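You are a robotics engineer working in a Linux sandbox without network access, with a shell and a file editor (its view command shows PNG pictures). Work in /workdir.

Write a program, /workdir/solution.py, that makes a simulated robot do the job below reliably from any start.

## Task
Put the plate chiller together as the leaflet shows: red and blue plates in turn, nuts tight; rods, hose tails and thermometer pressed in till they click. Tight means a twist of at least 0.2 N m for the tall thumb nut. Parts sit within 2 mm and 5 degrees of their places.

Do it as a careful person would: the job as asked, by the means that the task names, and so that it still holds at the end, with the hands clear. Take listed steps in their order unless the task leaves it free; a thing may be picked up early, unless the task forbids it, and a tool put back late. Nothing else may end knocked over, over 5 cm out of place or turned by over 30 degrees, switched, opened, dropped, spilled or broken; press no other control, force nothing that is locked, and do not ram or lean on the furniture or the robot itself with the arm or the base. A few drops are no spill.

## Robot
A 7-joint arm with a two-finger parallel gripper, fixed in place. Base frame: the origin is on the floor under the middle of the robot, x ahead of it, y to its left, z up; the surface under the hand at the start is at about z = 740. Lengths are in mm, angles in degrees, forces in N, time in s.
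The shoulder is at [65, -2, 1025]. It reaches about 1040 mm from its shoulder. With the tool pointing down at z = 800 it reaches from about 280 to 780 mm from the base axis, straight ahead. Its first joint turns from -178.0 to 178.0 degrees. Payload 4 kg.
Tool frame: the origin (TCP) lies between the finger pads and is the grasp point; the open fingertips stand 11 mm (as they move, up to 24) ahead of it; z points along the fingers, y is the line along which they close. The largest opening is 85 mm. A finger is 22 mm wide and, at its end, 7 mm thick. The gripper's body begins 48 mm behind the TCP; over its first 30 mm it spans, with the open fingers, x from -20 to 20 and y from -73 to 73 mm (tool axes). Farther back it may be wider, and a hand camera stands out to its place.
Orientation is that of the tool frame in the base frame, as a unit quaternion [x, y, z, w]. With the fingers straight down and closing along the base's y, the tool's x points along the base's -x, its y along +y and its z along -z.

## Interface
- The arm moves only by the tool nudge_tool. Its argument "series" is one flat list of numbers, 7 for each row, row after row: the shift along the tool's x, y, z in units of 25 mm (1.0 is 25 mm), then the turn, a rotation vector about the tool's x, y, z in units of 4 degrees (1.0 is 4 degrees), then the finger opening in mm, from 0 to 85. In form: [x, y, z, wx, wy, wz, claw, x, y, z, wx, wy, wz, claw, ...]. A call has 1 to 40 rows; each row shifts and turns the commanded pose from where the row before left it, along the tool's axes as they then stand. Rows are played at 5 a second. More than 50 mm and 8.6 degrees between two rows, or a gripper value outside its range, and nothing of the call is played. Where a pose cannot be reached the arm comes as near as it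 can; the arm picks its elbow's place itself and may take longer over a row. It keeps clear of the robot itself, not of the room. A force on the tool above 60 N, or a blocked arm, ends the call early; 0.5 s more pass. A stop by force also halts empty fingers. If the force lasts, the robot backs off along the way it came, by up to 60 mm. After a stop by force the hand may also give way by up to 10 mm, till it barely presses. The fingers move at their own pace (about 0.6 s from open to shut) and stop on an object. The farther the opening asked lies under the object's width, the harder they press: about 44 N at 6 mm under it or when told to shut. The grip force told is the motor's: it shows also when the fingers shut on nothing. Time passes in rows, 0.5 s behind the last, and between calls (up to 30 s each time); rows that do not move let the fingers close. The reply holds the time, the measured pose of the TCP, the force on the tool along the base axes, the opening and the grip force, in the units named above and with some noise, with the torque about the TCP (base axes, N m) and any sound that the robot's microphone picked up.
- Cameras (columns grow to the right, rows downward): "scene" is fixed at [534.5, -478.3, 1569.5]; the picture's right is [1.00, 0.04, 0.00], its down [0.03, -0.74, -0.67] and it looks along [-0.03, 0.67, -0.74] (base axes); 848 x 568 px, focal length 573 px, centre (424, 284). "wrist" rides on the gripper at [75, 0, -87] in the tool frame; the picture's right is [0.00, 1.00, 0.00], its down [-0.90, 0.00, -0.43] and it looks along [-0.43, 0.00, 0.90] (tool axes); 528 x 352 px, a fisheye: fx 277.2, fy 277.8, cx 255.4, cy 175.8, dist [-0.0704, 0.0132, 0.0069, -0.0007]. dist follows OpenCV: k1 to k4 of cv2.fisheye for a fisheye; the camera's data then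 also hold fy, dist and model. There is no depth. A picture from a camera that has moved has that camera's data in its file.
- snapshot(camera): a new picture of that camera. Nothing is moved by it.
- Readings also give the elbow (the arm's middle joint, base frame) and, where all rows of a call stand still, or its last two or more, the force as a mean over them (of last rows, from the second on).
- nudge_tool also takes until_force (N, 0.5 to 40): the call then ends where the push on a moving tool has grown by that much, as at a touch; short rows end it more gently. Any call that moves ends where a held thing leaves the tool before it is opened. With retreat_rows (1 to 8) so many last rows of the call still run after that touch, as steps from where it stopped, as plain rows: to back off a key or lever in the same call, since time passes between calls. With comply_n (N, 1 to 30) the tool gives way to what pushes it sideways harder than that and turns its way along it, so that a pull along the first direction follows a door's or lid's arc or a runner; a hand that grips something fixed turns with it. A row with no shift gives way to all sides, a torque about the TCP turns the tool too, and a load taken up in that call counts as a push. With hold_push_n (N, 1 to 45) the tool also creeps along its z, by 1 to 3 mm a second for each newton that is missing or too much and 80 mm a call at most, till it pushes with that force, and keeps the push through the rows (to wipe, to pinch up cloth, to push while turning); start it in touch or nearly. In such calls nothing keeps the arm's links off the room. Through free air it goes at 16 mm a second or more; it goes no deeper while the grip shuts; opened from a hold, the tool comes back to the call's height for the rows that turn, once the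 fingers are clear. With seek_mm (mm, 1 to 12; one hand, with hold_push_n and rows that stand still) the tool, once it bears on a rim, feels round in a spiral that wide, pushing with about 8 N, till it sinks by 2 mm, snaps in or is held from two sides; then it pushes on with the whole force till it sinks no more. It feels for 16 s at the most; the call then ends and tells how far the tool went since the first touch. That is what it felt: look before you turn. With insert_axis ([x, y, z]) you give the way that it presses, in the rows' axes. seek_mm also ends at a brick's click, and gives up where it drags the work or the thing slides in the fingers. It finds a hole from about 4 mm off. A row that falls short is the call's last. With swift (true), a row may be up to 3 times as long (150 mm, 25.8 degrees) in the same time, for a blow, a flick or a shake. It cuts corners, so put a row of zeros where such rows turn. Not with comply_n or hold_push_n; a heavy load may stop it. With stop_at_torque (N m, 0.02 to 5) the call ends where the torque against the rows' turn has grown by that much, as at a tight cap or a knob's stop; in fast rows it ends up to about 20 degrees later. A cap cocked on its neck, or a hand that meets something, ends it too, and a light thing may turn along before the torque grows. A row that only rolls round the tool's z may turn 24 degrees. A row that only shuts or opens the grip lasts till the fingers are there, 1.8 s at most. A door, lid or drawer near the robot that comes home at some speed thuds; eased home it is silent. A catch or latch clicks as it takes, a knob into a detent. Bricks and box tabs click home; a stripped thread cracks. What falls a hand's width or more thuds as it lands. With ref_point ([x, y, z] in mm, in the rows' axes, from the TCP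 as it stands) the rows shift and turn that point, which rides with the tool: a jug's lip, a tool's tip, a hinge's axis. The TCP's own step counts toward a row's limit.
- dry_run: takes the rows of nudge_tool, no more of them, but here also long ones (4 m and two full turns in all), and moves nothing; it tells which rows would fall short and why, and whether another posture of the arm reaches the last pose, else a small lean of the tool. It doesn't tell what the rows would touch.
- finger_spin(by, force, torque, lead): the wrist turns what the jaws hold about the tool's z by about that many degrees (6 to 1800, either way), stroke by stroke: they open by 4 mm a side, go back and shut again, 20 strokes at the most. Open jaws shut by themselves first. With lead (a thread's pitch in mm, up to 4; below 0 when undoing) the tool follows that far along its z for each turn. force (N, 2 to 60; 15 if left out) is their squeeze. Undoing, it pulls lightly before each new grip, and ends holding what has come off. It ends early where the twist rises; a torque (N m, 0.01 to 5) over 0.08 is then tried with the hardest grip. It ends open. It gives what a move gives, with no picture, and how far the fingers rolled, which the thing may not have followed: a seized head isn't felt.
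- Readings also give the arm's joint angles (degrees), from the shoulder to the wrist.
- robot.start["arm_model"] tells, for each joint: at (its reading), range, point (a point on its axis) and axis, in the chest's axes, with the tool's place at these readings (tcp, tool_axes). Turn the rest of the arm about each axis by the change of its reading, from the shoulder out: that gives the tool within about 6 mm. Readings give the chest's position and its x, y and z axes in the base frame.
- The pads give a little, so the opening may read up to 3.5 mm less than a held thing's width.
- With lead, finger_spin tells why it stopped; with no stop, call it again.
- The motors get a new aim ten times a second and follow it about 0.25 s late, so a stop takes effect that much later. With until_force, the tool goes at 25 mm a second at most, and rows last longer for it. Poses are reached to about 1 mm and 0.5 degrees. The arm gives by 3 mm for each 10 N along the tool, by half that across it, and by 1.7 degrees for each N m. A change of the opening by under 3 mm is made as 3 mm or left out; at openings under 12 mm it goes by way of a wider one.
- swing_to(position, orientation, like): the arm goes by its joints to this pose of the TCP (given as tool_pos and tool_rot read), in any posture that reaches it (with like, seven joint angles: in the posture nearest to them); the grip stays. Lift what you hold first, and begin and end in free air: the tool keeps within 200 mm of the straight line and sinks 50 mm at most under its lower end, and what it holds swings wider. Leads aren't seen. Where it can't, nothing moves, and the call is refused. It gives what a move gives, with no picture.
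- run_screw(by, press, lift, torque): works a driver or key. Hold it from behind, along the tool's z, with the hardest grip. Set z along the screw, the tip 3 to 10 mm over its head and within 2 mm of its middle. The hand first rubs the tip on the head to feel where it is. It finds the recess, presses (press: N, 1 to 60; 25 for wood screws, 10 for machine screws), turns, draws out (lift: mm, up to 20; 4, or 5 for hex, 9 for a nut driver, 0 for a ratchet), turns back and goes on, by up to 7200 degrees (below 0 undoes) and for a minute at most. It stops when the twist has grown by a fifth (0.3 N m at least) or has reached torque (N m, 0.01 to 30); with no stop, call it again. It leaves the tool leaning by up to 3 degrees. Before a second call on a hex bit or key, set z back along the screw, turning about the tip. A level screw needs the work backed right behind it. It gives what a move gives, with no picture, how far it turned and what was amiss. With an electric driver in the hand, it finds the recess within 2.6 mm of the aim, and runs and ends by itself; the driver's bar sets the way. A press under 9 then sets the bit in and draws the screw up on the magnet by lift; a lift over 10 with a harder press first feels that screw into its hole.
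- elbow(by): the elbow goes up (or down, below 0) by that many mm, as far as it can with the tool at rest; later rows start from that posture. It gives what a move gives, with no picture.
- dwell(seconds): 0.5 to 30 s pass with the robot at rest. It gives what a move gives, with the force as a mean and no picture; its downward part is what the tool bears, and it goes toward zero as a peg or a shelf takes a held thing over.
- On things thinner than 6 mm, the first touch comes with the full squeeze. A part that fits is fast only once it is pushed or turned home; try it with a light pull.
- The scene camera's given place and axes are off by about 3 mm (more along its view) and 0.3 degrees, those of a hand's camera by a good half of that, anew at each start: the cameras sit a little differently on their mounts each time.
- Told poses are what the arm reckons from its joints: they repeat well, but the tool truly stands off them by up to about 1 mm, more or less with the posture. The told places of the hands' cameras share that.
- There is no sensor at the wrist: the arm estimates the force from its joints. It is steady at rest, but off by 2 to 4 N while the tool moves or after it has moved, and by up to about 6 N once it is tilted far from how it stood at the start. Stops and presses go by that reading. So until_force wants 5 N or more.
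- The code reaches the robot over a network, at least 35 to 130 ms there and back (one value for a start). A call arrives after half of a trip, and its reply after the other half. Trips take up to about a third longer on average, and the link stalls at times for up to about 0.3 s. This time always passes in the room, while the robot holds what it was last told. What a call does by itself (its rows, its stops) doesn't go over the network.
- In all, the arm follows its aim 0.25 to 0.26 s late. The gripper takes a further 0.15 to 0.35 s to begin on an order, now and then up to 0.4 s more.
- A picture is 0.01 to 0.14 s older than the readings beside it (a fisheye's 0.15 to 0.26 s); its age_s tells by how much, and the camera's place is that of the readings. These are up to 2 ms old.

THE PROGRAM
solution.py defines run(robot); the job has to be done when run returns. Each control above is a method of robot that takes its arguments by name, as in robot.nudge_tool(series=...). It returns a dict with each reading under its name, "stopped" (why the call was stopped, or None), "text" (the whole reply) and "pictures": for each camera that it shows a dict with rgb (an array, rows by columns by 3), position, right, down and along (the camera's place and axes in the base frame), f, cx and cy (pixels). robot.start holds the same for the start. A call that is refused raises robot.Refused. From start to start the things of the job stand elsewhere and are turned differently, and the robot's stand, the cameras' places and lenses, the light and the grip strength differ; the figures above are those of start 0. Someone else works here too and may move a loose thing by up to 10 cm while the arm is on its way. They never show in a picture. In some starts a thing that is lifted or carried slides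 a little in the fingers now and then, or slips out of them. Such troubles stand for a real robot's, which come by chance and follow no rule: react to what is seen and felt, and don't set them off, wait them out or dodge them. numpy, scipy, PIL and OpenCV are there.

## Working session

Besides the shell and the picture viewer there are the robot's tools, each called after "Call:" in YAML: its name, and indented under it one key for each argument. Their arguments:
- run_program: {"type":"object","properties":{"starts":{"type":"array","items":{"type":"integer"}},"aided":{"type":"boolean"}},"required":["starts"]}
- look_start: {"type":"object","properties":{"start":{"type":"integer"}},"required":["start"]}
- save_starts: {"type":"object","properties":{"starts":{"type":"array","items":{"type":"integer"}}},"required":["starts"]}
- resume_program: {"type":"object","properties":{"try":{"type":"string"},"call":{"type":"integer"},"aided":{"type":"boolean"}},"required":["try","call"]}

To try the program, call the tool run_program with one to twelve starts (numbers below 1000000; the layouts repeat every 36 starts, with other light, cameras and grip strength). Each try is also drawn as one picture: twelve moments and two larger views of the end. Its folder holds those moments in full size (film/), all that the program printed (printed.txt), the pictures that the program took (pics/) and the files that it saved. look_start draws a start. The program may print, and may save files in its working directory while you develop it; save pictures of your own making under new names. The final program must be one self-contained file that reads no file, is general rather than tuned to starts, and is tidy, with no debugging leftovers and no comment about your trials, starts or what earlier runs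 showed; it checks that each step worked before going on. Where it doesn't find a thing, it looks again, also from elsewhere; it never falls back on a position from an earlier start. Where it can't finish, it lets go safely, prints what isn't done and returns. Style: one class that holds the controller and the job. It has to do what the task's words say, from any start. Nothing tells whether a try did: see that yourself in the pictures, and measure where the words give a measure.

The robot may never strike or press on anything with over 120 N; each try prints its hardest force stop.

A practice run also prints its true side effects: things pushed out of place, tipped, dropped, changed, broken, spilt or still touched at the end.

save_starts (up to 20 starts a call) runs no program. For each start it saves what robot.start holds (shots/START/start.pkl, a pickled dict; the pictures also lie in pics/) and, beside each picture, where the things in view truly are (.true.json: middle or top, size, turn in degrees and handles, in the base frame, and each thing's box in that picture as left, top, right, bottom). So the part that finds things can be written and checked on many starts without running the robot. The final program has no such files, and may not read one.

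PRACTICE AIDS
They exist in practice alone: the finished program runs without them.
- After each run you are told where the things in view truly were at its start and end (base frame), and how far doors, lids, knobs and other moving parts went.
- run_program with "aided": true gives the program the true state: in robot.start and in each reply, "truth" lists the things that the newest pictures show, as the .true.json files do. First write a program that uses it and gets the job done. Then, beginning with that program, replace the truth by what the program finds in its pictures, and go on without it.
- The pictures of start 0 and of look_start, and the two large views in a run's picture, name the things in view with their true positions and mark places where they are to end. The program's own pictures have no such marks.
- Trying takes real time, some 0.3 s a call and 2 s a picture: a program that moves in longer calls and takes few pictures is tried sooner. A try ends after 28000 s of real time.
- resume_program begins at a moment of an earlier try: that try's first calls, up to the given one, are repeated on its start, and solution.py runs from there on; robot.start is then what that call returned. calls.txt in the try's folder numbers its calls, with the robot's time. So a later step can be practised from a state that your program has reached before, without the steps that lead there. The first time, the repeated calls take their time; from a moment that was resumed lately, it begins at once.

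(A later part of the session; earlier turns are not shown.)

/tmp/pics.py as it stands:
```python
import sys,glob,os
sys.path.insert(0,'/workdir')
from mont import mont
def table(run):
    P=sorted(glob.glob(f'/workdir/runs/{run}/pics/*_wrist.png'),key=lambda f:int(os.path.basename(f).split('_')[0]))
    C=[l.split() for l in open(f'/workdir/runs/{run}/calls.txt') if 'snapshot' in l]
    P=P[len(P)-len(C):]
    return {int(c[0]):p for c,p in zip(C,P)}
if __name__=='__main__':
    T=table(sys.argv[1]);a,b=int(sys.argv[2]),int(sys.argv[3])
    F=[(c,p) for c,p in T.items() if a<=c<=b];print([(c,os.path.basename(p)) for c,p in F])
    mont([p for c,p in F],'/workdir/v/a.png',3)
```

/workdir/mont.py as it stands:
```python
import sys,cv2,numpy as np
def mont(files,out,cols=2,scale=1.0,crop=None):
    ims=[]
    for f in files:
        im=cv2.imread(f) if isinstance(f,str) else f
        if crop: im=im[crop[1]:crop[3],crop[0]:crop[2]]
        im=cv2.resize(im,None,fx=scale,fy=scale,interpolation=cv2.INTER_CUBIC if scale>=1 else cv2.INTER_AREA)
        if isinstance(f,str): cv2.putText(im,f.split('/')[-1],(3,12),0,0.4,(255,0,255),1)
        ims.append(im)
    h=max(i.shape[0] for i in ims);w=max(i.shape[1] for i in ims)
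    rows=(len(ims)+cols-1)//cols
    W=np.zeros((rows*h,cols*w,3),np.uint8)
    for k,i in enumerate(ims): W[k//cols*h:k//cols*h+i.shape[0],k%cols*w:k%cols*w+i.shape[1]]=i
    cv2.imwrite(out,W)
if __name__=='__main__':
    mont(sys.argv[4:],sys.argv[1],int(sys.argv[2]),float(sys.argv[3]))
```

Call:
run_program:
  starts: [184,185,186,187,188,189,190,191,192,193,194,195]

```text
start 184: the program ran to its end; ended at 2004 s after 1206 calls; force stops 0; side effects: none; picture: runs/030_start184/film.png
truly, at the start (base frame, mm): chiller base middle [515.0, -37.0, 782.0], turned -89.0 degrees; red gasket plate middle [323.0, 308.0, 756.0], turned -103.0 degrees; red gasket plate middle [407.0, 289.0, 756.0], turned -103.0 degrees; red gasket plate middle [490.0, 270.0, 756.0], turned -103.0 degrees; red gasket plate middle [574.0, 251.0, 756.0], turned -103.0 degrees; blue gasket plate middle [323.0, -405.0, 756.0], turned -90.0 degrees; blue gasket plate middle [409.0, -405.0, 756.0], turned -90.0 degrees; blue gasket plate middle [495.0, -406.0, 756.0], turned -90.0 degrees; blue gasket plate middle [581.0, -406.0, 756.0], turned -90.0 degrees; black pressure plate middle [337.0, 93.0, 754.0], turned -5.0 degrees; brass guide rod middle [391.0, -113.0, 791.0], turned -92.0 degrees; brass guide rod middle [386.0, -245.0, 791.0], turned -92.0 degrees; tall thumb nut middle [604.0, 60.0, 753.0], turned 13.0 degrees; tall thumb nut middle [515.0, 102.0, 753.0], turned 4.0 degrees; tall thumb nut middle [774.0, -352.0, 753.0], turned 46.0 degrees; tall thumb nut middle [315.0, -21.0, 753.0], turned -17.0 degrees
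truly, at the end (base frame, mm): chiller base middle [515.0, -36.0, 782.0], turned -89.0 degrees; red gasket plate middle [515.0, -37.0, 774.0], turned 91.0 degrees; red gasket plate middle [515.0, -36.0, 765.0], turned 91.0 degrees; red gasket plate middle [514.0, -37.0, 782.0], turned -89.0 degrees; red gasket plate middle [514.0, -37.0, 757.0], turned 91.0 degrees; blue gasket plate middle [515.0, -37.0, 778.0], turned -89.0 degrees; blue gasket plate middle [514.0, -37.0, 770.0], turned -89.0 degrees; blue gasket plate middle [515.0, -36.0, 761.0], turned -89.0 degrees; black pressure plate middle [514.0, -36.0, 802.0], turned -89.0 degrees; brass guide rod middle [516.0, -120.0, 782.0], turned -89.0 degrees; brass guide rod middle [513.0, 48.0, 782.0], turned -49.0 degrees; tall thumb nut middle [473.0, -81.0, 812.0], turned -116.0 degrees; tall thumb nut middle [472.0, 7.0, 812.0], turned -162.0 degrees; tall thumb nut middle [556.0, 8.0, 812.0], turned -64.0 degrees; tall thumb nut middle [557.0, -80.0, 812.0], turned -114.0 degrees; red hose tail middle [530.0, -100.0, 824.0], turned -52.0 degrees
Trying again: the red gasket plate slipped out of the fingers.
Trying again: the red gasket plate slipped out of the fingers.
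Trying again: the red gasket plate slipped out of the fingers.
The plate chiller is put together.

start 185: the program ran to its end; ended at 2050 s after 1199 calls; force stops 0; side effects: none; picture: runs/030_start185/film.png
truly, at the start (base frame, mm): chiller base middle [599.0, 146.0, 782.0], turned 89.0 degrees; red gasket plate middle [425.0, 410.0, 756.0], turned -83.0 degrees; red gasket plate middle [511.0, 421.0, 756.0], turned -83.0 degrees; red gasket plate middle [596.0, 431.0, 756.0], turned -83.0 degrees; red gasket plate middle [681.0, 442.0, 756.0], turned -83.0 degrees; blue gasket plate middle [469.0, -241.0, 756.0], turned -106.0 degrees; blue gasket plate middle [552.0, -265.0, 756.0], turned -106.0 degrees; blue gasket plate middle [634.0, -289.0, 756.0], turned -106.0 degrees; blue gasket plate middle [717.0, -314.0, 756.0], turned -106.0 degrees; black pressure plate middle [466.0, 195.0, 754.0], turned -93.0 degrees; brass guide rod middle [470.0, 54.0, 791.0], turned -88.0 degrees; brass guide rod middle [474.0, -78.0, 791.0], turned -88.0 degrees; tall thumb nut middle [358.0, 242.0, 753.0], turned 9.0 degrees; tall thumb nut middle [591.0, 306.0, 753.0], turned 172.0 degrees; tall thumb nut middle [617.0, -20.0, 753.0], turned 117.0 degrees; tall thumb nut middle [718.0, 174.0, 753.0], turned 128.0 degrees
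truly, at the end (base frame, mm): chiller base middle [599.0, 146.0, 782.0], turned 89.0 degrees; red gasket plate middle [600.0, 147.0, 782.0], turned -91.0 degrees; red gasket plate middle [599.0, 147.0, 774.0], turned -91.0 degrees; red gasket plate middle [600.0, 147.0, 757.0], turned -91.0 degrees; red gasket plate middle [600.0, 146.0, 765.0], turned -91.0 degrees; blue gasket plate middle [600.0, 147.0, 786.0], turned 89.0 degrees; blue gasket plate middle [600.0, 147.0, 778.0], turned 89.0 degrees; blue gasket plate middle [600.0, 147.0, 761.0], turned 89.0 degrees; blue gasket plate middle [599.0, 147.0, 770.0], turned 89.0 degrees; black pressure plate middle [600.0, 148.0, 802.0], turned -91.0 degrees; brass guide rod middle [601.0, 230.0, 782.0], turned -61.0 degrees; tall thumb nut middle [641.0, 102.0, 812.0], turned -158.0 degrees; tall thumb nut middle [557.0, 103.0, 812.0], turned -5.0 degrees; tall thumb nut middle [558.0, 191.0, 812.0], turned 19.0 degrees; tall thumb nut middle [642.0, 190.0, 812.0], turned -44.0 degrees; red hose tail middle [587.0, 212.0, 824.0], turned 119.0 degrees
Trying again: the thermometer lies turned and needs another grip.
Trying again: the fingers met something beside the thermometer.
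Trying again: the thermometer slipped out of the fingers.
The plate chiller is put together.

start 186: the program ran to its end; ended at 1922 s after 1211 calls; force stops 0; side effects: none; picture: runs/030_start186/film.png
truly, at the start (base frame, mm): chiller base middle [485.0, 397.0, 782.0], turned -48.0 degrees; red gasket plate middle [155.0, 609.0, 756.0], turned -55.0 degrees; red gasket plate middle [225.0, 658.0, 756.0], turned -55.0 degrees; red gasket plate middle [296.0, 707.0, 756.0], turned -55.0 degrees; red gasket plate middle [367.0, 756.0, 756.0], turned -55.0 degrees; blue gasket plate middle [652.0, -36.0, 756.0], turned -22.0 degrees; blue gasket plate middle [684.0, 44.0, 756.0], turned -22.0 degrees; blue gasket plate middle [717.0, 123.0, 756.0], turned -22.0 degrees; blue gasket plate middle [750.0, 203.0, 756.0], turned -22.0 degrees; black pressure plate middle [286.0, 336.0, 754.0], turned -45.0 degrees; brass guide rod middle [403.0, 211.0, 791.0], turned -39.0 degrees; brass guide rod middle [506.0, 127.0, 791.0], turned -39.0 degrees; tall thumb nut middle [420.0, 534.0, 753.0], turned -173.0 degrees; tall thumb nut middle [621.0, 319.0, 753.0], turned -171.0 degrees; tall thumb nut middle [483.0, 248.0, 753.0], turned 38.0 degrees; tall thumb nut middle [616.0, 410.0, 753.0], turned 164.0 degrees
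truly, at the end (base frame, mm): chiller base middle [485.0, 397.0, 782.0], turned -48.0 degrees; red gasket plate middle [485.0, 398.0, 782.0], turned 133.0 degrees; red gasket plate middle [485.0, 398.0, 757.0], turned -48.0 degrees; red gasket plate middle [485.0, 397.0, 765.0], turned -47.0 degrees; red gasket plate middle [485.0, 397.0, 774.0], turned -48.0 degrees; blue gasket plate middle [485.0, 397.0, 786.0], turned 132.0 degrees; blue gasket plate middle [486.0, 397.0, 778.0], turned 132.0 degrees; blue gasket plate middle [486.0, 397.0, 770.0], turned 132.0 degrees; blue gasket plate middle [485.0, 396.0, 761.0], turned 132.0 degrees; black pressure plate middle [485.0, 398.0, 802.0], turned -48.0 degrees; brass guide rod middle [542.0, 335.0, 782.0], turned -38.0 degrees; brass guide rod middle [429.0, 459.0, 782.0], turned -8.0 degrees; tall thumb nut middle [425.0, 401.0, 812.0], turned 64.0 degrees; tall thumb nut middle [484.0, 336.0, 812.0], turned 85.0 degrees; tall thumb nut middle [546.0, 393.0, 812.0], turned -59.0 degrees; tall thumb nut middle [487.0, 458.0, 812.0], turned 42.0 degrees
Trying again: the red gasket plate slipped out of the fingers.
Trying again: the red gasket plate is not where it was.
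Trying again: the blue hose tail is not where it was.
The plate chiller is put together.

start 187: the program ran to its end; ended at 1794 s after 1125 calls; force stops 0; side effects: none; picture: runs/030_start187/film.png
truly, at the start (base frame, mm): chiller base middle [509.0, 354.0, 782.0], turned -45.0 degrees; red gasket plate middle [128.0, 467.0, 756.0], turned -53.0 degrees; red gasket plate middle [196.0, 519.0, 756.0], turned -53.0 degrees; red gasket plate middle [265.0, 571.0, 756.0], turned -53.0 degrees; red gasket plate middle [333.0, 623.0, 756.0], turned -53.0 degrees; blue gasket plate middle [637.0, 26.0, 756.0], turned -44.0 degrees; blue gasket plate middle [697.0, 88.0, 756.0], turned -44.0 degrees; blue gasket plate middle [757.0, 149.0, 756.0], turned -44.0 degrees; blue gasket plate middle [817.0, 211.0, 756.0], turned -44.0 degrees; black pressure plate middle [327.0, 310.0, 754.0], turned -41.0 degrees; brass guide rod middle [450.0, 210.0, 791.0], turned -47.0 degrees; brass guide rod middle [541.0, 114.0, 791.0], turned -47.0 degrees; tall thumb nut middle [401.0, 509.0, 753.0], turned 61.0 degrees; tall thumb nut middle [507.0, 482.0, 753.0], turned -159.0 degrees; tall thumb nut middle [371.0, 127.0, 753.0], turned -27.0 degrees; tall thumb nut middle [610.0, 415.0, 753.0], turned 58.0 degrees
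truly, at the end (base frame, mm): chiller base middle [509.0, 354.0, 782.0], turned -45.0 degrees; red gasket plate middle [509.0, 354.0, 782.0], turned 135.0 degrees; red gasket plate middle [509.0, 354.0, 774.0], turned 135.0 degrees; red gasket plate middle [509.0, 353.0, 765.0], turned 135.0 degrees; red gasket plate middle [508.0, 354.0, 757.0], turned 135.0 degrees; blue gasket plate middle [509.0, 354.0, 786.0], turned -45.0 degrees; blue gasket plate middle [508.0, 354.0, 778.0], turned -45.0 degrees; blue gasket plate middle [509.0, 354.0, 761.0], turned -45.0 degrees; blue gasket plate middle [510.0, 354.0, 770.0], turned -45.0 degrees; black pressure plate middle [508.0, 354.0, 802.0], turned 135.0 degrees; brass guide rod middle [568.0, 294.0, 782.0], turned -45.0 degrees; brass guide rod middle [450.0, 413.0, 782.0], turned -15.0 degrees; tall thumb nut middle [448.0, 355.0, 812.0], turned -48.0 degrees; tall thumb nut middle [510.0, 293.0, 812.0], turned 44.0 degrees; tall thumb nut middle [570.0, 352.0, 812.0], turned -103.0 degrees; tall thumb nut middle [508.0, 414.0, 812.0], turned -54.0 degrees
Trying again: the thumb nut is not where it was.
Trying again: the fingers missed the blue hose tail.
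The plate chiller is put together.

start 188: the program ran to its end; ended at 1786 s after 1161 calls; force stops 0; side effects: none; picture: runs/030_start188/film.png
truly, at the start (base frame, mm): chiller base middle [571.0, 0.0, 782.0], turned -91.0 degrees; red gasket plate middle [404.0, 330.0, 756.0], turned -90.0 degrees; red gasket plate middle [490.0, 329.0, 756.0], turned -90.0 degrees; red gasket plate middle [576.0, 329.0, 756.0], turned -90.0 degrees; red gasket plate middle [662.0, 328.0, 756.0], turned -90.0 degrees; blue gasket plate middle [469.0, -347.0, 756.0], turned -91.0 degrees; blue gasket plate middle [555.0, -348.0, 756.0], turned -91.0 degrees; blue gasket plate middle [641.0, -350.0, 756.0], turned -91.0 degrees; blue gasket plate middle [727.0, -351.0, 756.0], turned -91.0 degrees; black pressure plate middle [441.0, 103.0, 754.0], turned -91.0 degrees; brass guide rod middle [468.0, -62.0, 791.0], turned -90.0 degrees; brass guide rod middle [468.0, -194.0, 791.0], turned -90.0 degrees; tall thumb nut middle [729.0, 280.0, 753.0], turned -82.0 degrees; tall thumb nut middle [711.0, -22.0, 753.0], turned 39.0 degrees; tall thumb nut middle [618.0, -222.0, 753.0], turned -146.0 degrees; tall thumb nut middle [589.0, -155.0, 753.0], turned -11.0 degrees
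truly, at the end (base frame, mm): chiller base middle [571.0, 0.0, 782.0], turned -91.0 degrees; red gasket plate middle [571.0, 1.0, 782.0], turned -91.0 degrees; red gasket plate middle [570.0, 0.0, 774.0], turned -91.0 degrees; red gasket plate middle [570.0, 0.0, 765.0], turned -91.0 degrees; red gasket plate middle [571.0, 0.0, 757.0], turned -91.0 degrees; blue gasket plate middle [571.0, 0.0, 786.0], turned 89.0 degrees; blue gasket plate middle [571.0, 0.0, 778.0], turned 89.0 degrees; blue gasket plate middle [571.0, 0.0, 761.0], turned 89.0 degrees; blue gasket plate middle [571.0, 0.0, 770.0], turned 89.0 degrees; black pressure plate middle [571.0, 0.0, 802.0], turned -91.0 degrees; brass guide rod middle [569.0, -84.0, 782.0], turned -81.0 degrees; brass guide rod middle [572.0, 84.0, 782.0], turned -36.0 degrees; tall thumb nut middle [614.0, 43.0, 812.0], turned 129.0 degrees; tall thumb nut middle [528.0, -44.0, 812.0], turned -91.0 degrees; tall thumb nut middle [530.0, 44.0, 812.0], turned 136.0 degrees; tall thumb nut middle [612.0, -45.0, 812.0], turned -75.0 degrees
Trying again: the blue gasket plate slipped out of the fingers.
Trying again: the pressure plate is not where it was.
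The plate chiller is put together.

start 189: the program ran to its end; ended at 464 s after 235 calls; force stops 0; side effects: none; picture: runs/030_start189/film.png
truly, at the start (base frame, mm): chiller base middle [564.0, 255.0, 782.0], turned 49.0 degrees; red gasket plate middle [197.0, 331.0, 756.0], turned -41.0 degrees; red gasket plate middle [254.0, 395.0, 756.0], turned -41.0 degrees; red gasket plate middle [311.0, 460.0, 756.0], turned -41.0 degrees; red gasket plate middle [368.0, 524.0, 756.0], turned -41.0 degrees; blue gasket plate middle [669.0, -161.0, 756.0], turned -29.0 degrees; blue gasket plate middle [711.0, -86.0, 756.0], turned -29.0 degrees; blue gasket plate middle [753.0, -11.0, 756.0], turned -29.0 degrees; blue gasket plate middle [794.0, 64.0, 756.0], turned -29.0 degrees; black pressure plate middle [370.0, 194.0, 754.0], turned -45.0 degrees; brass guide rod middle [481.0, 110.0, 791.0], turned -45.0 degrees; brass guide rod middle [574.0, 17.0, 791.0], turned -45.0 degrees; tall thumb nut middle [246.0, 195.0, 753.0], turned -104.0 degrees; tall thumb nut middle [419.0, 334.0, 753.0], turned 126.0 degrees; tall thumb nut middle [878.0, 181.0, 753.0], turned 26.0 degrees; tall thumb nut middle [676.0, 167.0, 753.0], turned 75.0 degrees
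truly, at the end (base frame, mm): chiller base middle [564.0, 255.0, 782.0], turned 49.0 degrees; red gasket plate middle [197.0, 331.0, 756.0], turned -41.0 degrees; red gasket plate middle [254.0, 395.0, 756.0], turned -41.0 degrees; red gasket plate middle [311.0, 460.0, 756.0], turned -41.0 degrees; red gasket plate middle [368.0, 524.0, 756.0], turned -41.0 degrees; blue gasket plate middle [669.0, -161.0, 756.0], turned -29.0 degrees; blue gasket plate middle [711.0, -86.0, 756.0], turned -29.0 degrees; blue gasket plate middle [753.0, -11.0, 756.0], turned -29.0 degrees; blue gasket plate middle [794.0, 64.0, 756.0], turned -29.0 degrees; black pressure plate middle [370.0, 194.0, 754.0], turned -45.0 degrees; brass guide rod middle [481.0, 110.0, 791.0], turned -45.0 degrees; brass guide rod middle [574.0, 17.0, 791.0], turned -45.0 degrees; tall thumb nut middle [246.0, 195.0, 753.0], turned -104.0 degrees; tall thumb nut middle [419.0, 334.0, 753.0], turned 126.0 degrees; tall thumb nut middle [878.0, 181.0, 753.0], turned 26.0 degrees; tall thumb nut middle [676.0, 167.0, 753.0], turned 75.0 degrees
Trying again: a pressure plate is not to be seen.
Trying again: a pressure plate is not to be seen.
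Stopped: a pressure plate is not to be seen. Not done: finding the kit, guide rods, gasket plates, pressure plate, thumb nuts, hose tails, thermometer

start 190: the program ran to its end; ended at 1960 s after 1200 calls; force stops 0; side effects: none; picture: runs/030_start190/film.png
truly, at the start (base frame, mm): chiller base middle [393.0, 526.0, 782.0], turned 154.0 degrees; red gasket plate middle [82.0, 568.0, 756.0], turned -51.0 degrees; red gasket plate middle [149.0, 623.0, 756.0], turned -51.0 degrees; red gasket plate middle [216.0, 677.0, 756.0], turned -51.0 degrees; red gasket plate middle [282.0, 731.0, 756.0], turned -51.0 degrees; blue gasket plate middle [580.0, 82.0, 756.0], turned -49.0 degrees; blue gasket plate middle [644.0, 139.0, 756.0], turned -49.0 degrees; blue gasket plate middle [709.0, 196.0, 756.0], turned -49.0 degrees; blue gasket plate middle [773.0, 253.0, 756.0], turned -49.0 degrees; black pressure plate middle [286.0, 407.0, 754.0], turned -45.0 degrees; brass guide rod middle [449.0, 337.0, 791.0], turned -40.0 degrees; brass guide rod middle [549.0, 252.0, 791.0], turned -40.0 degrees; tall thumb nut middle [518.0, 430.0, 753.0], turned 130.0 degrees; tall thumb nut middle [479.0, 780.0, 753.0], turned -122.0 degrees; tall thumb nut middle [669.0, 333.0, 753.0], turned 127.0 degrees; tall thumb nut middle [596.0, 431.0, 753.0], turned -46.0 degrees
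truly, at the end (base frame, mm): chiller base middle [393.0, 526.0, 782.0], turned 154.0 degrees; red gasket plate middle [393.0, 525.0, 782.0], turned 154.0 degrees; red gasket plate middle [393.0, 526.0, 774.0], turned 154.0 degrees; red gasket plate middle [394.0, 526.0, 765.0], turned 154.0 degrees; blue gasket plate middle [393.0, 527.0, 786.0], turned -26.0 degrees; blue gasket plate middle [392.0, 526.0, 761.0], turned -26.0 degrees; blue gasket plate middle [394.0, 526.0, 770.0], turned -26.0 degrees; black pressure plate middle [392.0, 527.0, 802.0], turned 154.0 degrees; brass guide rod middle [469.0, 489.0, 782.0], turned -26.0 degrees; brass guide rod middle [318.0, 563.0, 782.0], turned -6.0 degrees; tall thumb nut middle [451.0, 545.0, 812.0], turned 59.0 degrees; tall thumb nut middle [372.0, 583.0, 812.0], turned -159.0 degrees; tall thumb nut middle [414.0, 469.0, 812.0], turned 30.0 degrees; tall thumb nut middle [335.0, 508.0, 812.0], turned -129.0 degrees; red hose tail middle [329.0, 542.0, 824.0], turned 154.0 degrees; blue hose tail middle [341.0, 568.0, 824.0], turned -178.0 degrees
Trying again: the thumb nut is not where it was.
Trying again: the thumb nut is not where it was.
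Trying again: the blue hose tail slipped out of the fingers.
The plate chiller is put together.

start 191: the program ran to its end; ended at 1651 s after 1074 calls; force stops 0; side effects: none; picture: runs/030_start191/film.png
truly, at the start (base frame, mm): chiller base middle [550.0, -81.0, 782.0], turned -93.0 degrees; red gasket plate middle [408.0, 233.0, 756.0], turned -92.0 degrees; red gasket plate middle [494.0, 230.0, 756.0], turned -92.0 degrees; red gasket plate middle [580.0, 226.0, 756.0], turned -92.0 degrees; red gasket plate middle [666.0, 223.0, 756.0], turned -92.0 degrees; blue gasket plate middle [379.0, -442.0, 756.0], turned -90.0 degrees; blue gasket plate middle [465.0, -442.0, 756.0], turned -90.0 degrees; blue gasket plate middle [551.0, -442.0, 756.0], turned -90.0 degrees; blue gasket plate middle [637.0, -441.0, 756.0], turned -90.0 degrees; black pressure plate middle [393.0, -6.0, 754.0], turned -91.0 degrees; brass guide rod middle [418.0, -162.0, 791.0], turned -90.0 degrees; brass guide rod middle [418.0, -294.0, 791.0], turned -90.0 degrees; tall thumb nut middle [300.0, -62.0, 753.0], turned 57.0 degrees; tall thumb nut middle [673.0, 67.0, 753.0], turned -97.0 degrees; tall thumb nut middle [616.0, -269.0, 753.0], turned 113.0 degrees; tall thumb nut middle [664.0, -79.0, 753.0], turned -45.0 degrees
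truly, at the end (base frame, mm): chiller base middle [550.0, -81.0, 782.0], turned -93.0 degrees; red gasket plate middle [550.0, -81.0, 782.0], turned 87.0 degrees; red gasket plate middle [550.0, -80.0, 774.0], turned 87.0 degrees; red gasket plate middle [550.0, -81.0, 765.0], turned 87.0 degrees; red gasket plate middle [550.0, -82.0, 757.0], turned 87.0 degrees; blue gasket plate middle [551.0, -81.0, 786.0], turned -93.0 degrees; blue gasket plate middle [551.0, -81.0, 778.0], turned -93.0 degrees; blue gasket plate middle [550.0, -81.0, 770.0], turned -93.0 degrees; blue gasket plate middle [550.0, -81.0, 761.0], turned -93.0 degrees; black pressure plate middle [550.0, -81.0, 802.0], turned 87.0 degrees; brass guide rod middle [546.0, -165.0, 782.0], turned -83.0 degrees; tall thumb nut middle [590.0, -127.0, 812.0], turned -53.0 degrees; tall thumb nut middle [506.0, -123.0, 812.0], turned 133.0 degrees; tall thumb nut middle [594.0, -39.0, 812.0], turned -3.0 degrees; tall thumb nut middle [510.0, -35.0, 812.0], turned -132.0 degrees; red hose tail middle [561.0, -146.0, 824.0], turned -63.0 degrees
The plate chiller is put together.

start 192: the program ran to its end; ended at 2661 s after 1466 calls; force stops 0; side effects: none; picture: runs/030_start192/film.png
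truly, at the start (base frame, mm): chiller base middle [474.0, 318.0, 782.0], turned -45.0 degrees; red gasket plate middle [109.0, 449.0, 756.0], turned -38.0 degrees; red gasket plate middle [162.0, 517.0, 756.0], turned -38.0 degrees; red gasket plate middle [214.0, 585.0, 756.0], turned -38.0 degrees; red gasket plate middle [267.0, 653.0, 756.0], turned -38.0 degrees; blue gasket plate middle [600.0, -54.0, 756.0], turned -41.0 degrees; blue gasket plate middle [657.0, 11.0, 756.0], turned -41.0 degrees; blue gasket plate middle [713.0, 75.0, 756.0], turned -41.0 degrees; blue gasket plate middle [770.0, 140.0, 756.0], turned -41.0 degrees; black pressure plate middle [286.0, 265.0, 754.0], turned -45.0 degrees; brass guide rod middle [410.0, 181.0, 791.0], turned -45.0 degrees; brass guide rod middle [503.0, 88.0, 791.0], turned -45.0 degrees; tall thumb nut middle [354.0, 518.0, 753.0], turned 168.0 degrees; tall thumb nut middle [113.0, 313.0, 753.0], turned 54.0 degrees; tall thumb nut middle [837.0, 264.0, 753.0], turned -90.0 degrees; tall thumb nut middle [631.0, 266.0, 753.0], turned 33.0 degrees
truly, at the end (base frame, mm): chiller base middle [474.0, 318.0, 782.0], turned -45.0 degrees; red gasket plate middle [474.0, 318.0, 782.0], turned 135.0 degrees; red gasket plate middle [474.0, 318.0, 774.0], turned 135.0 degrees; red gasket plate middle [474.0, 319.0, 765.0], turned 135.0 degrees; red gasket plate middle [474.0, 318.0, 757.0], turned 135.0 degrees; blue gasket plate middle [474.0, 318.0, 770.0], turned -45.0 degrees; blue gasket plate middle [474.0, 319.0, 761.0], turned -45.0 degrees; black pressure plate middle [474.0, 319.0, 802.0], turned 135.0 degrees; brass guide rod middle [533.0, 259.0, 782.0], turned -45.0 degrees; tall thumb nut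 middle [413.0, 320.0, 812.0], turned 56.0 degrees; tall thumb nut middle [535.0, 317.0, 812.0], turned -88.0 degrees; tall thumb nut middle [473.0, 379.0, 812.0], turned 161.0 degrees; tall thumb nut middle [475.0, 258.0, 812.0], turned -173.0 degrees; red hose tail middle [529.0, 284.0, 824.0], turned -15.0 degrees; blue hose tail middle [508.0, 264.0, 824.0], turned -75.0 degrees; blue hose tail middle [439.0, 375.0, 824.0], turned -33.0 degrees
Trying again: the blue gasket plate slipped out of the fingers.
Trying again: the red gasket plate slipped out of the fingers.
Trying again: the thumb nut does not lie right on the chiller.
Trying again: the fingers missed the thumb nut.
Trying again: the fingers missed the thumb nut.
Trying again: the thumb nut slipped out of the fingers.
Trying again: the thumb nut is not where it was.
Trying again: the blue hose tail slipped out of the fingers.
Trying again: the red hose tail slipped out of the fingers.
Trying again: the red hose tail slipped out of the fingers.
Trying again: the thermometer does not find its hole.
The plate chiller is put together.

start 193: the program ran to its end; ended at 1706 s after 1072 calls; force stops 0; side effects: none; picture: runs/030_start193/film.png
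truly, at the start (base frame, mm): chiller base middle [535.0, 273.0, 782.0], turned -17.0 degrees; red gasket plate middle [174.0, 373.0, 756.0], turned -45.0 degrees; red gasket plate middle [234.0, 434.0, 756.0], turned -45.0 degrees; red gasket plate middle [295.0, 495.0, 756.0], turned -45.0 degrees; red gasket plate middle [356.0, 555.0, 756.0], turned -45.0 degrees; blue gasket plate middle [667.0, -87.0, 756.0], turned -53.0 degrees; blue gasket plate middle [735.0, -35.0, 756.0], turned -53.0 degrees; blue gasket plate middle [803.0, 17.0, 756.0], turned -53.0 degrees; blue gasket plate middle [871.0, 70.0, 756.0], turned -53.0 degrees; black pressure plate middle [355.0, 196.0, 754.0], turned -45.0 degrees; brass guide rod middle [465.0, 110.0, 791.0], turned -49.0 degrees; brass guide rod middle [552.0, 11.0, 791.0], turned -49.0 degrees; tall thumb nut middle [316.0, 105.0, 753.0], turned -168.0 degrees; tall thumb nut middle [457.0, 422.0, 753.0], turned -127.0 degrees; tall thumb nut middle [738.0, 141.0, 753.0], turned -60.0 degrees; tall thumb nut middle [692.0, 188.0, 753.0], turned 54.0 degrees
truly, at the end (base frame, mm): chiller base middle [535.0, 273.0, 782.0], turned -18.0 degrees; red gasket plate middle [536.0, 273.0, 782.0], turned 163.0 degrees; red gasket plate middle [536.0, 273.0, 774.0], turned 163.0 degrees; red gasket plate middle [536.0, 273.0, 765.0], turned 163.0 degrees; red gasket plate middle [536.0, 273.0, 757.0], turned 163.0 degrees; blue gasket plate middle [536.0, 273.0, 761.0], turned -17.0 degrees; blue gasket plate middle [536.0, 273.0, 770.0], turned -17.0 degrees; blue gasket plate middle [535.0, 273.0, 778.0], turned -17.0 degrees; black pressure plate middle [535.0, 273.0, 802.0], turned -18.0 degrees; brass guide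 rod middle [615.0, 248.0, 782.0], turned -38.0 degrees; brass guide rod middle [455.0, 298.0, 782.0], turned -17.0 degrees; tall thumb nut middle [590.0, 300.0, 812.0], turned 135.0 degrees; tall thumb nut middle [481.0, 246.0, 812.0], turned 159.0 degrees; tall thumb nut middle [506.0, 326.0, 812.0], turned -157.0 degrees; tall thumb nut middle [565.0, 220.0, 812.0], turned -49.0 degrees; red hose tail middle [470.0, 279.0, 824.0], turned 163.0 degrees
Trying again: the blue gasket plate is not where it was.
The plate chiller is put together.

start 194: the program ran to its end; ended at 1835 s after 1115 calls; force stops 1, the hardest at 60 N; side effects: none; picture: runs/030_start194/film.png
truly, at the start (base frame, mm): chiller base middle [560.0, 240.0, 782.0], turned -90.0 degrees; red gasket plate middle [344.0, 570.0, 756.0], turned -87.0 degrees; red gasket plate middle [430.0, 575.0, 756.0], turned -87.0 degrees; red gasket plate middle [516.0, 579.0, 756.0], turned -87.0 degrees; red gasket plate middle [602.0, 583.0, 756.0], turned -87.0 degrees; blue gasket plate middle [449.0, -116.0, 756.0], turned -103.0 degrees; blue gasket plate middle [533.0, -135.0, 756.0], turned -103.0 degrees; blue gasket plate middle [617.0, -154.0, 756.0], turned -103.0 degrees; blue gasket plate middle [700.0, -174.0, 756.0], turned -103.0 degrees; black pressure plate middle [362.0, 339.0, 754.0], turned -90.0 degrees; brass guide rod middle [418.0, 188.0, 791.0], turned -90.0 degrees; brass guide rod middle [418.0, 56.0, 791.0], turned -90.0 degrees; tall thumb nut middle [528.0, 447.0, 753.0], turned 51.0 degrees; tall thumb nut middle [586.0, 397.0, 753.0], turned -149.0 degrees; tall thumb nut middle [646.0, 238.0, 753.0], turned 2.0 degrees; tall thumb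 nut middle [560.0, 47.0, 753.0], turned -172.0 degrees
truly, at the end (base frame, mm): chiller base middle [560.0, 240.0, 782.0], turned -90.0 degrees; red gasket plate middle [560.0, 241.0, 782.0], turned 90.0 degrees; red gasket plate middle [560.0, 241.0, 757.0], turned -90.0 degrees; red gasket plate middle [560.0, 240.0, 774.0], turned -90.0 degrees; red gasket plate middle [561.0, 241.0, 765.0], turned -90.0 degrees; blue gasket plate middle [561.0, 241.0, 786.0], turned 90.0 degrees; blue gasket plate middle [560.0, 241.0, 778.0], turned 90.0 degrees; blue gasket plate middle [560.0, 241.0, 770.0], turned 90.0 degrees; blue gasket plate middle [561.0, 240.0, 761.0], turned 90.0 degrees; black pressure plate middle [560.0, 240.0, 802.0], turned -90.0 degrees; brass guide rod middle [561.0, 324.0, 782.0], turned -79.0 degrees; brass guide rod middle [560.0, 156.0, 782.0], turned -90.0 degrees; tall thumb nut middle [518.0, 196.0, 812.0], turned -127.0 degrees; tall thumb nut middle [602.0, 284.0, 812.0], turned 34.0 degrees; tall thumb nut middle [518.0, 284.0, 812.0], turned 117.0 degrees; tall thumb nut middle [602.0, 196.0, 812.0], turned 64.0 degrees
Trying again: the red gasket plate is not where it was.
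The plate chiller is put together.

start 195: the program ran to its end; ended at 1774 s after 1117 calls; force stops 0; side effects: none; picture: runs/030_start195/film.png
truly, at the start (base frame, mm): chiller base middle [551.0, -88.0, 782.0], turned -82.0 degrees; red gasket plate middle [304.0, 176.0, 756.0], turned -93.0 degrees; red gasket plate middle [390.0, 172.0, 756.0], turned -93.0 degrees; red gasket plate middle [475.0, 168.0, 756.0], turned -93.0 degrees; red gasket plate middle [561.0, 164.0, 756.0], turned -93.0 degrees; blue gasket plate middle [309.0, -514.0, 756.0], turned -96.0 degrees; blue gasket plate middle [395.0, -523.0, 756.0], turned -96.0 degrees; blue gasket plate middle [481.0, -531.0, 756.0], turned -96.0 degrees; blue gasket plate middle [566.0, -540.0, 756.0], turned -96.0 degrees; black pressure plate middle [282.0, -56.0, 754.0], turned 105.0 degrees; brass guide rod middle [357.0, -244.0, 791.0], turned -99.0 degrees; brass guide rod middle [337.0, -375.0, 791.0], turned -99.0 degrees; tall thumb nut middle [445.0, -57.0, 753.0], turned 85.0 degrees; tall thumb nut middle [604.0, -228.0, 753.0], turned -43.0 degrees; tall thumb nut middle [448.0, -140.0, 753.0], turned -48.0 degrees; tall thumb nut middle [500.0, -267.0, 753.0], turned -84.0 degrees
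truly, at the end (base frame, mm): chiller base middle [551.0, -88.0, 782.0], turned -82.0 degrees; red gasket plate middle [551.0, -88.0, 782.0], turned 98.0 degrees; red gasket plate middle [551.0, -88.0, 774.0], turned 99.0 degrees; red gasket plate middle [551.0, -89.0, 765.0], turned 98.0 degrees; red gasket plate middle [551.0, -89.0, 757.0], turned 98.0 degrees; blue gasket plate middle [552.0, -88.0, 786.0], turned -82.0 degrees; blue gasket plate middle [551.0, -88.0, 778.0], turned -81.0 degrees; blue gasket plate middle [552.0, -89.0, 761.0], turned -82.0 degrees; blue gasket plate middle [552.0, -88.0, 770.0], turned -82.0 degrees; black pressure plate middle [552.0, -87.0, 802.0], turned 98.0 degrees; brass guide rod middle [563.0, -171.0, 782.0], turned -72.0 degrees; brass guide rod middle [539.0, -5.0, 782.0], turned -42.0 degrees; tall thumb nut middle [599.0, -126.0, 812.0], turned -14.0 degrees; tall thumb nut middle [587.0, -38.0, 812.0], turned -147.0 degrees; tall thumb nut middle [503.0, -50.0, 812.0], turned -120.0 degrees; tall thumb nut middle [516.0, -138.0, 812.0], turned -176.0 degrees
The plate chiller is put together.
```

```bash
cd /workdir; python3 /tmp/pics.py 030_start189 0 66
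```

```text
[(4, '005_wrist.png'), (7, '009_wrist.png'), (10, '012_wrist.png'), (13, '016_wrist.png'), (16, '019_wrist.png'), (19, '023_wrist.png'), (22, '027_wrist.png'), (25, '031_wrist.png'), (28, '035_wrist.png'), (31, '039_wrist.png'), (36, '045_wrist.png'), (41, '051_wrist.png'), (46, '058_wrist.png'), (51, '064_wrist.png'), (54, '068_wrist.png'), (59, '075_wrist.png'), (62, '078_wrist.png')]
```

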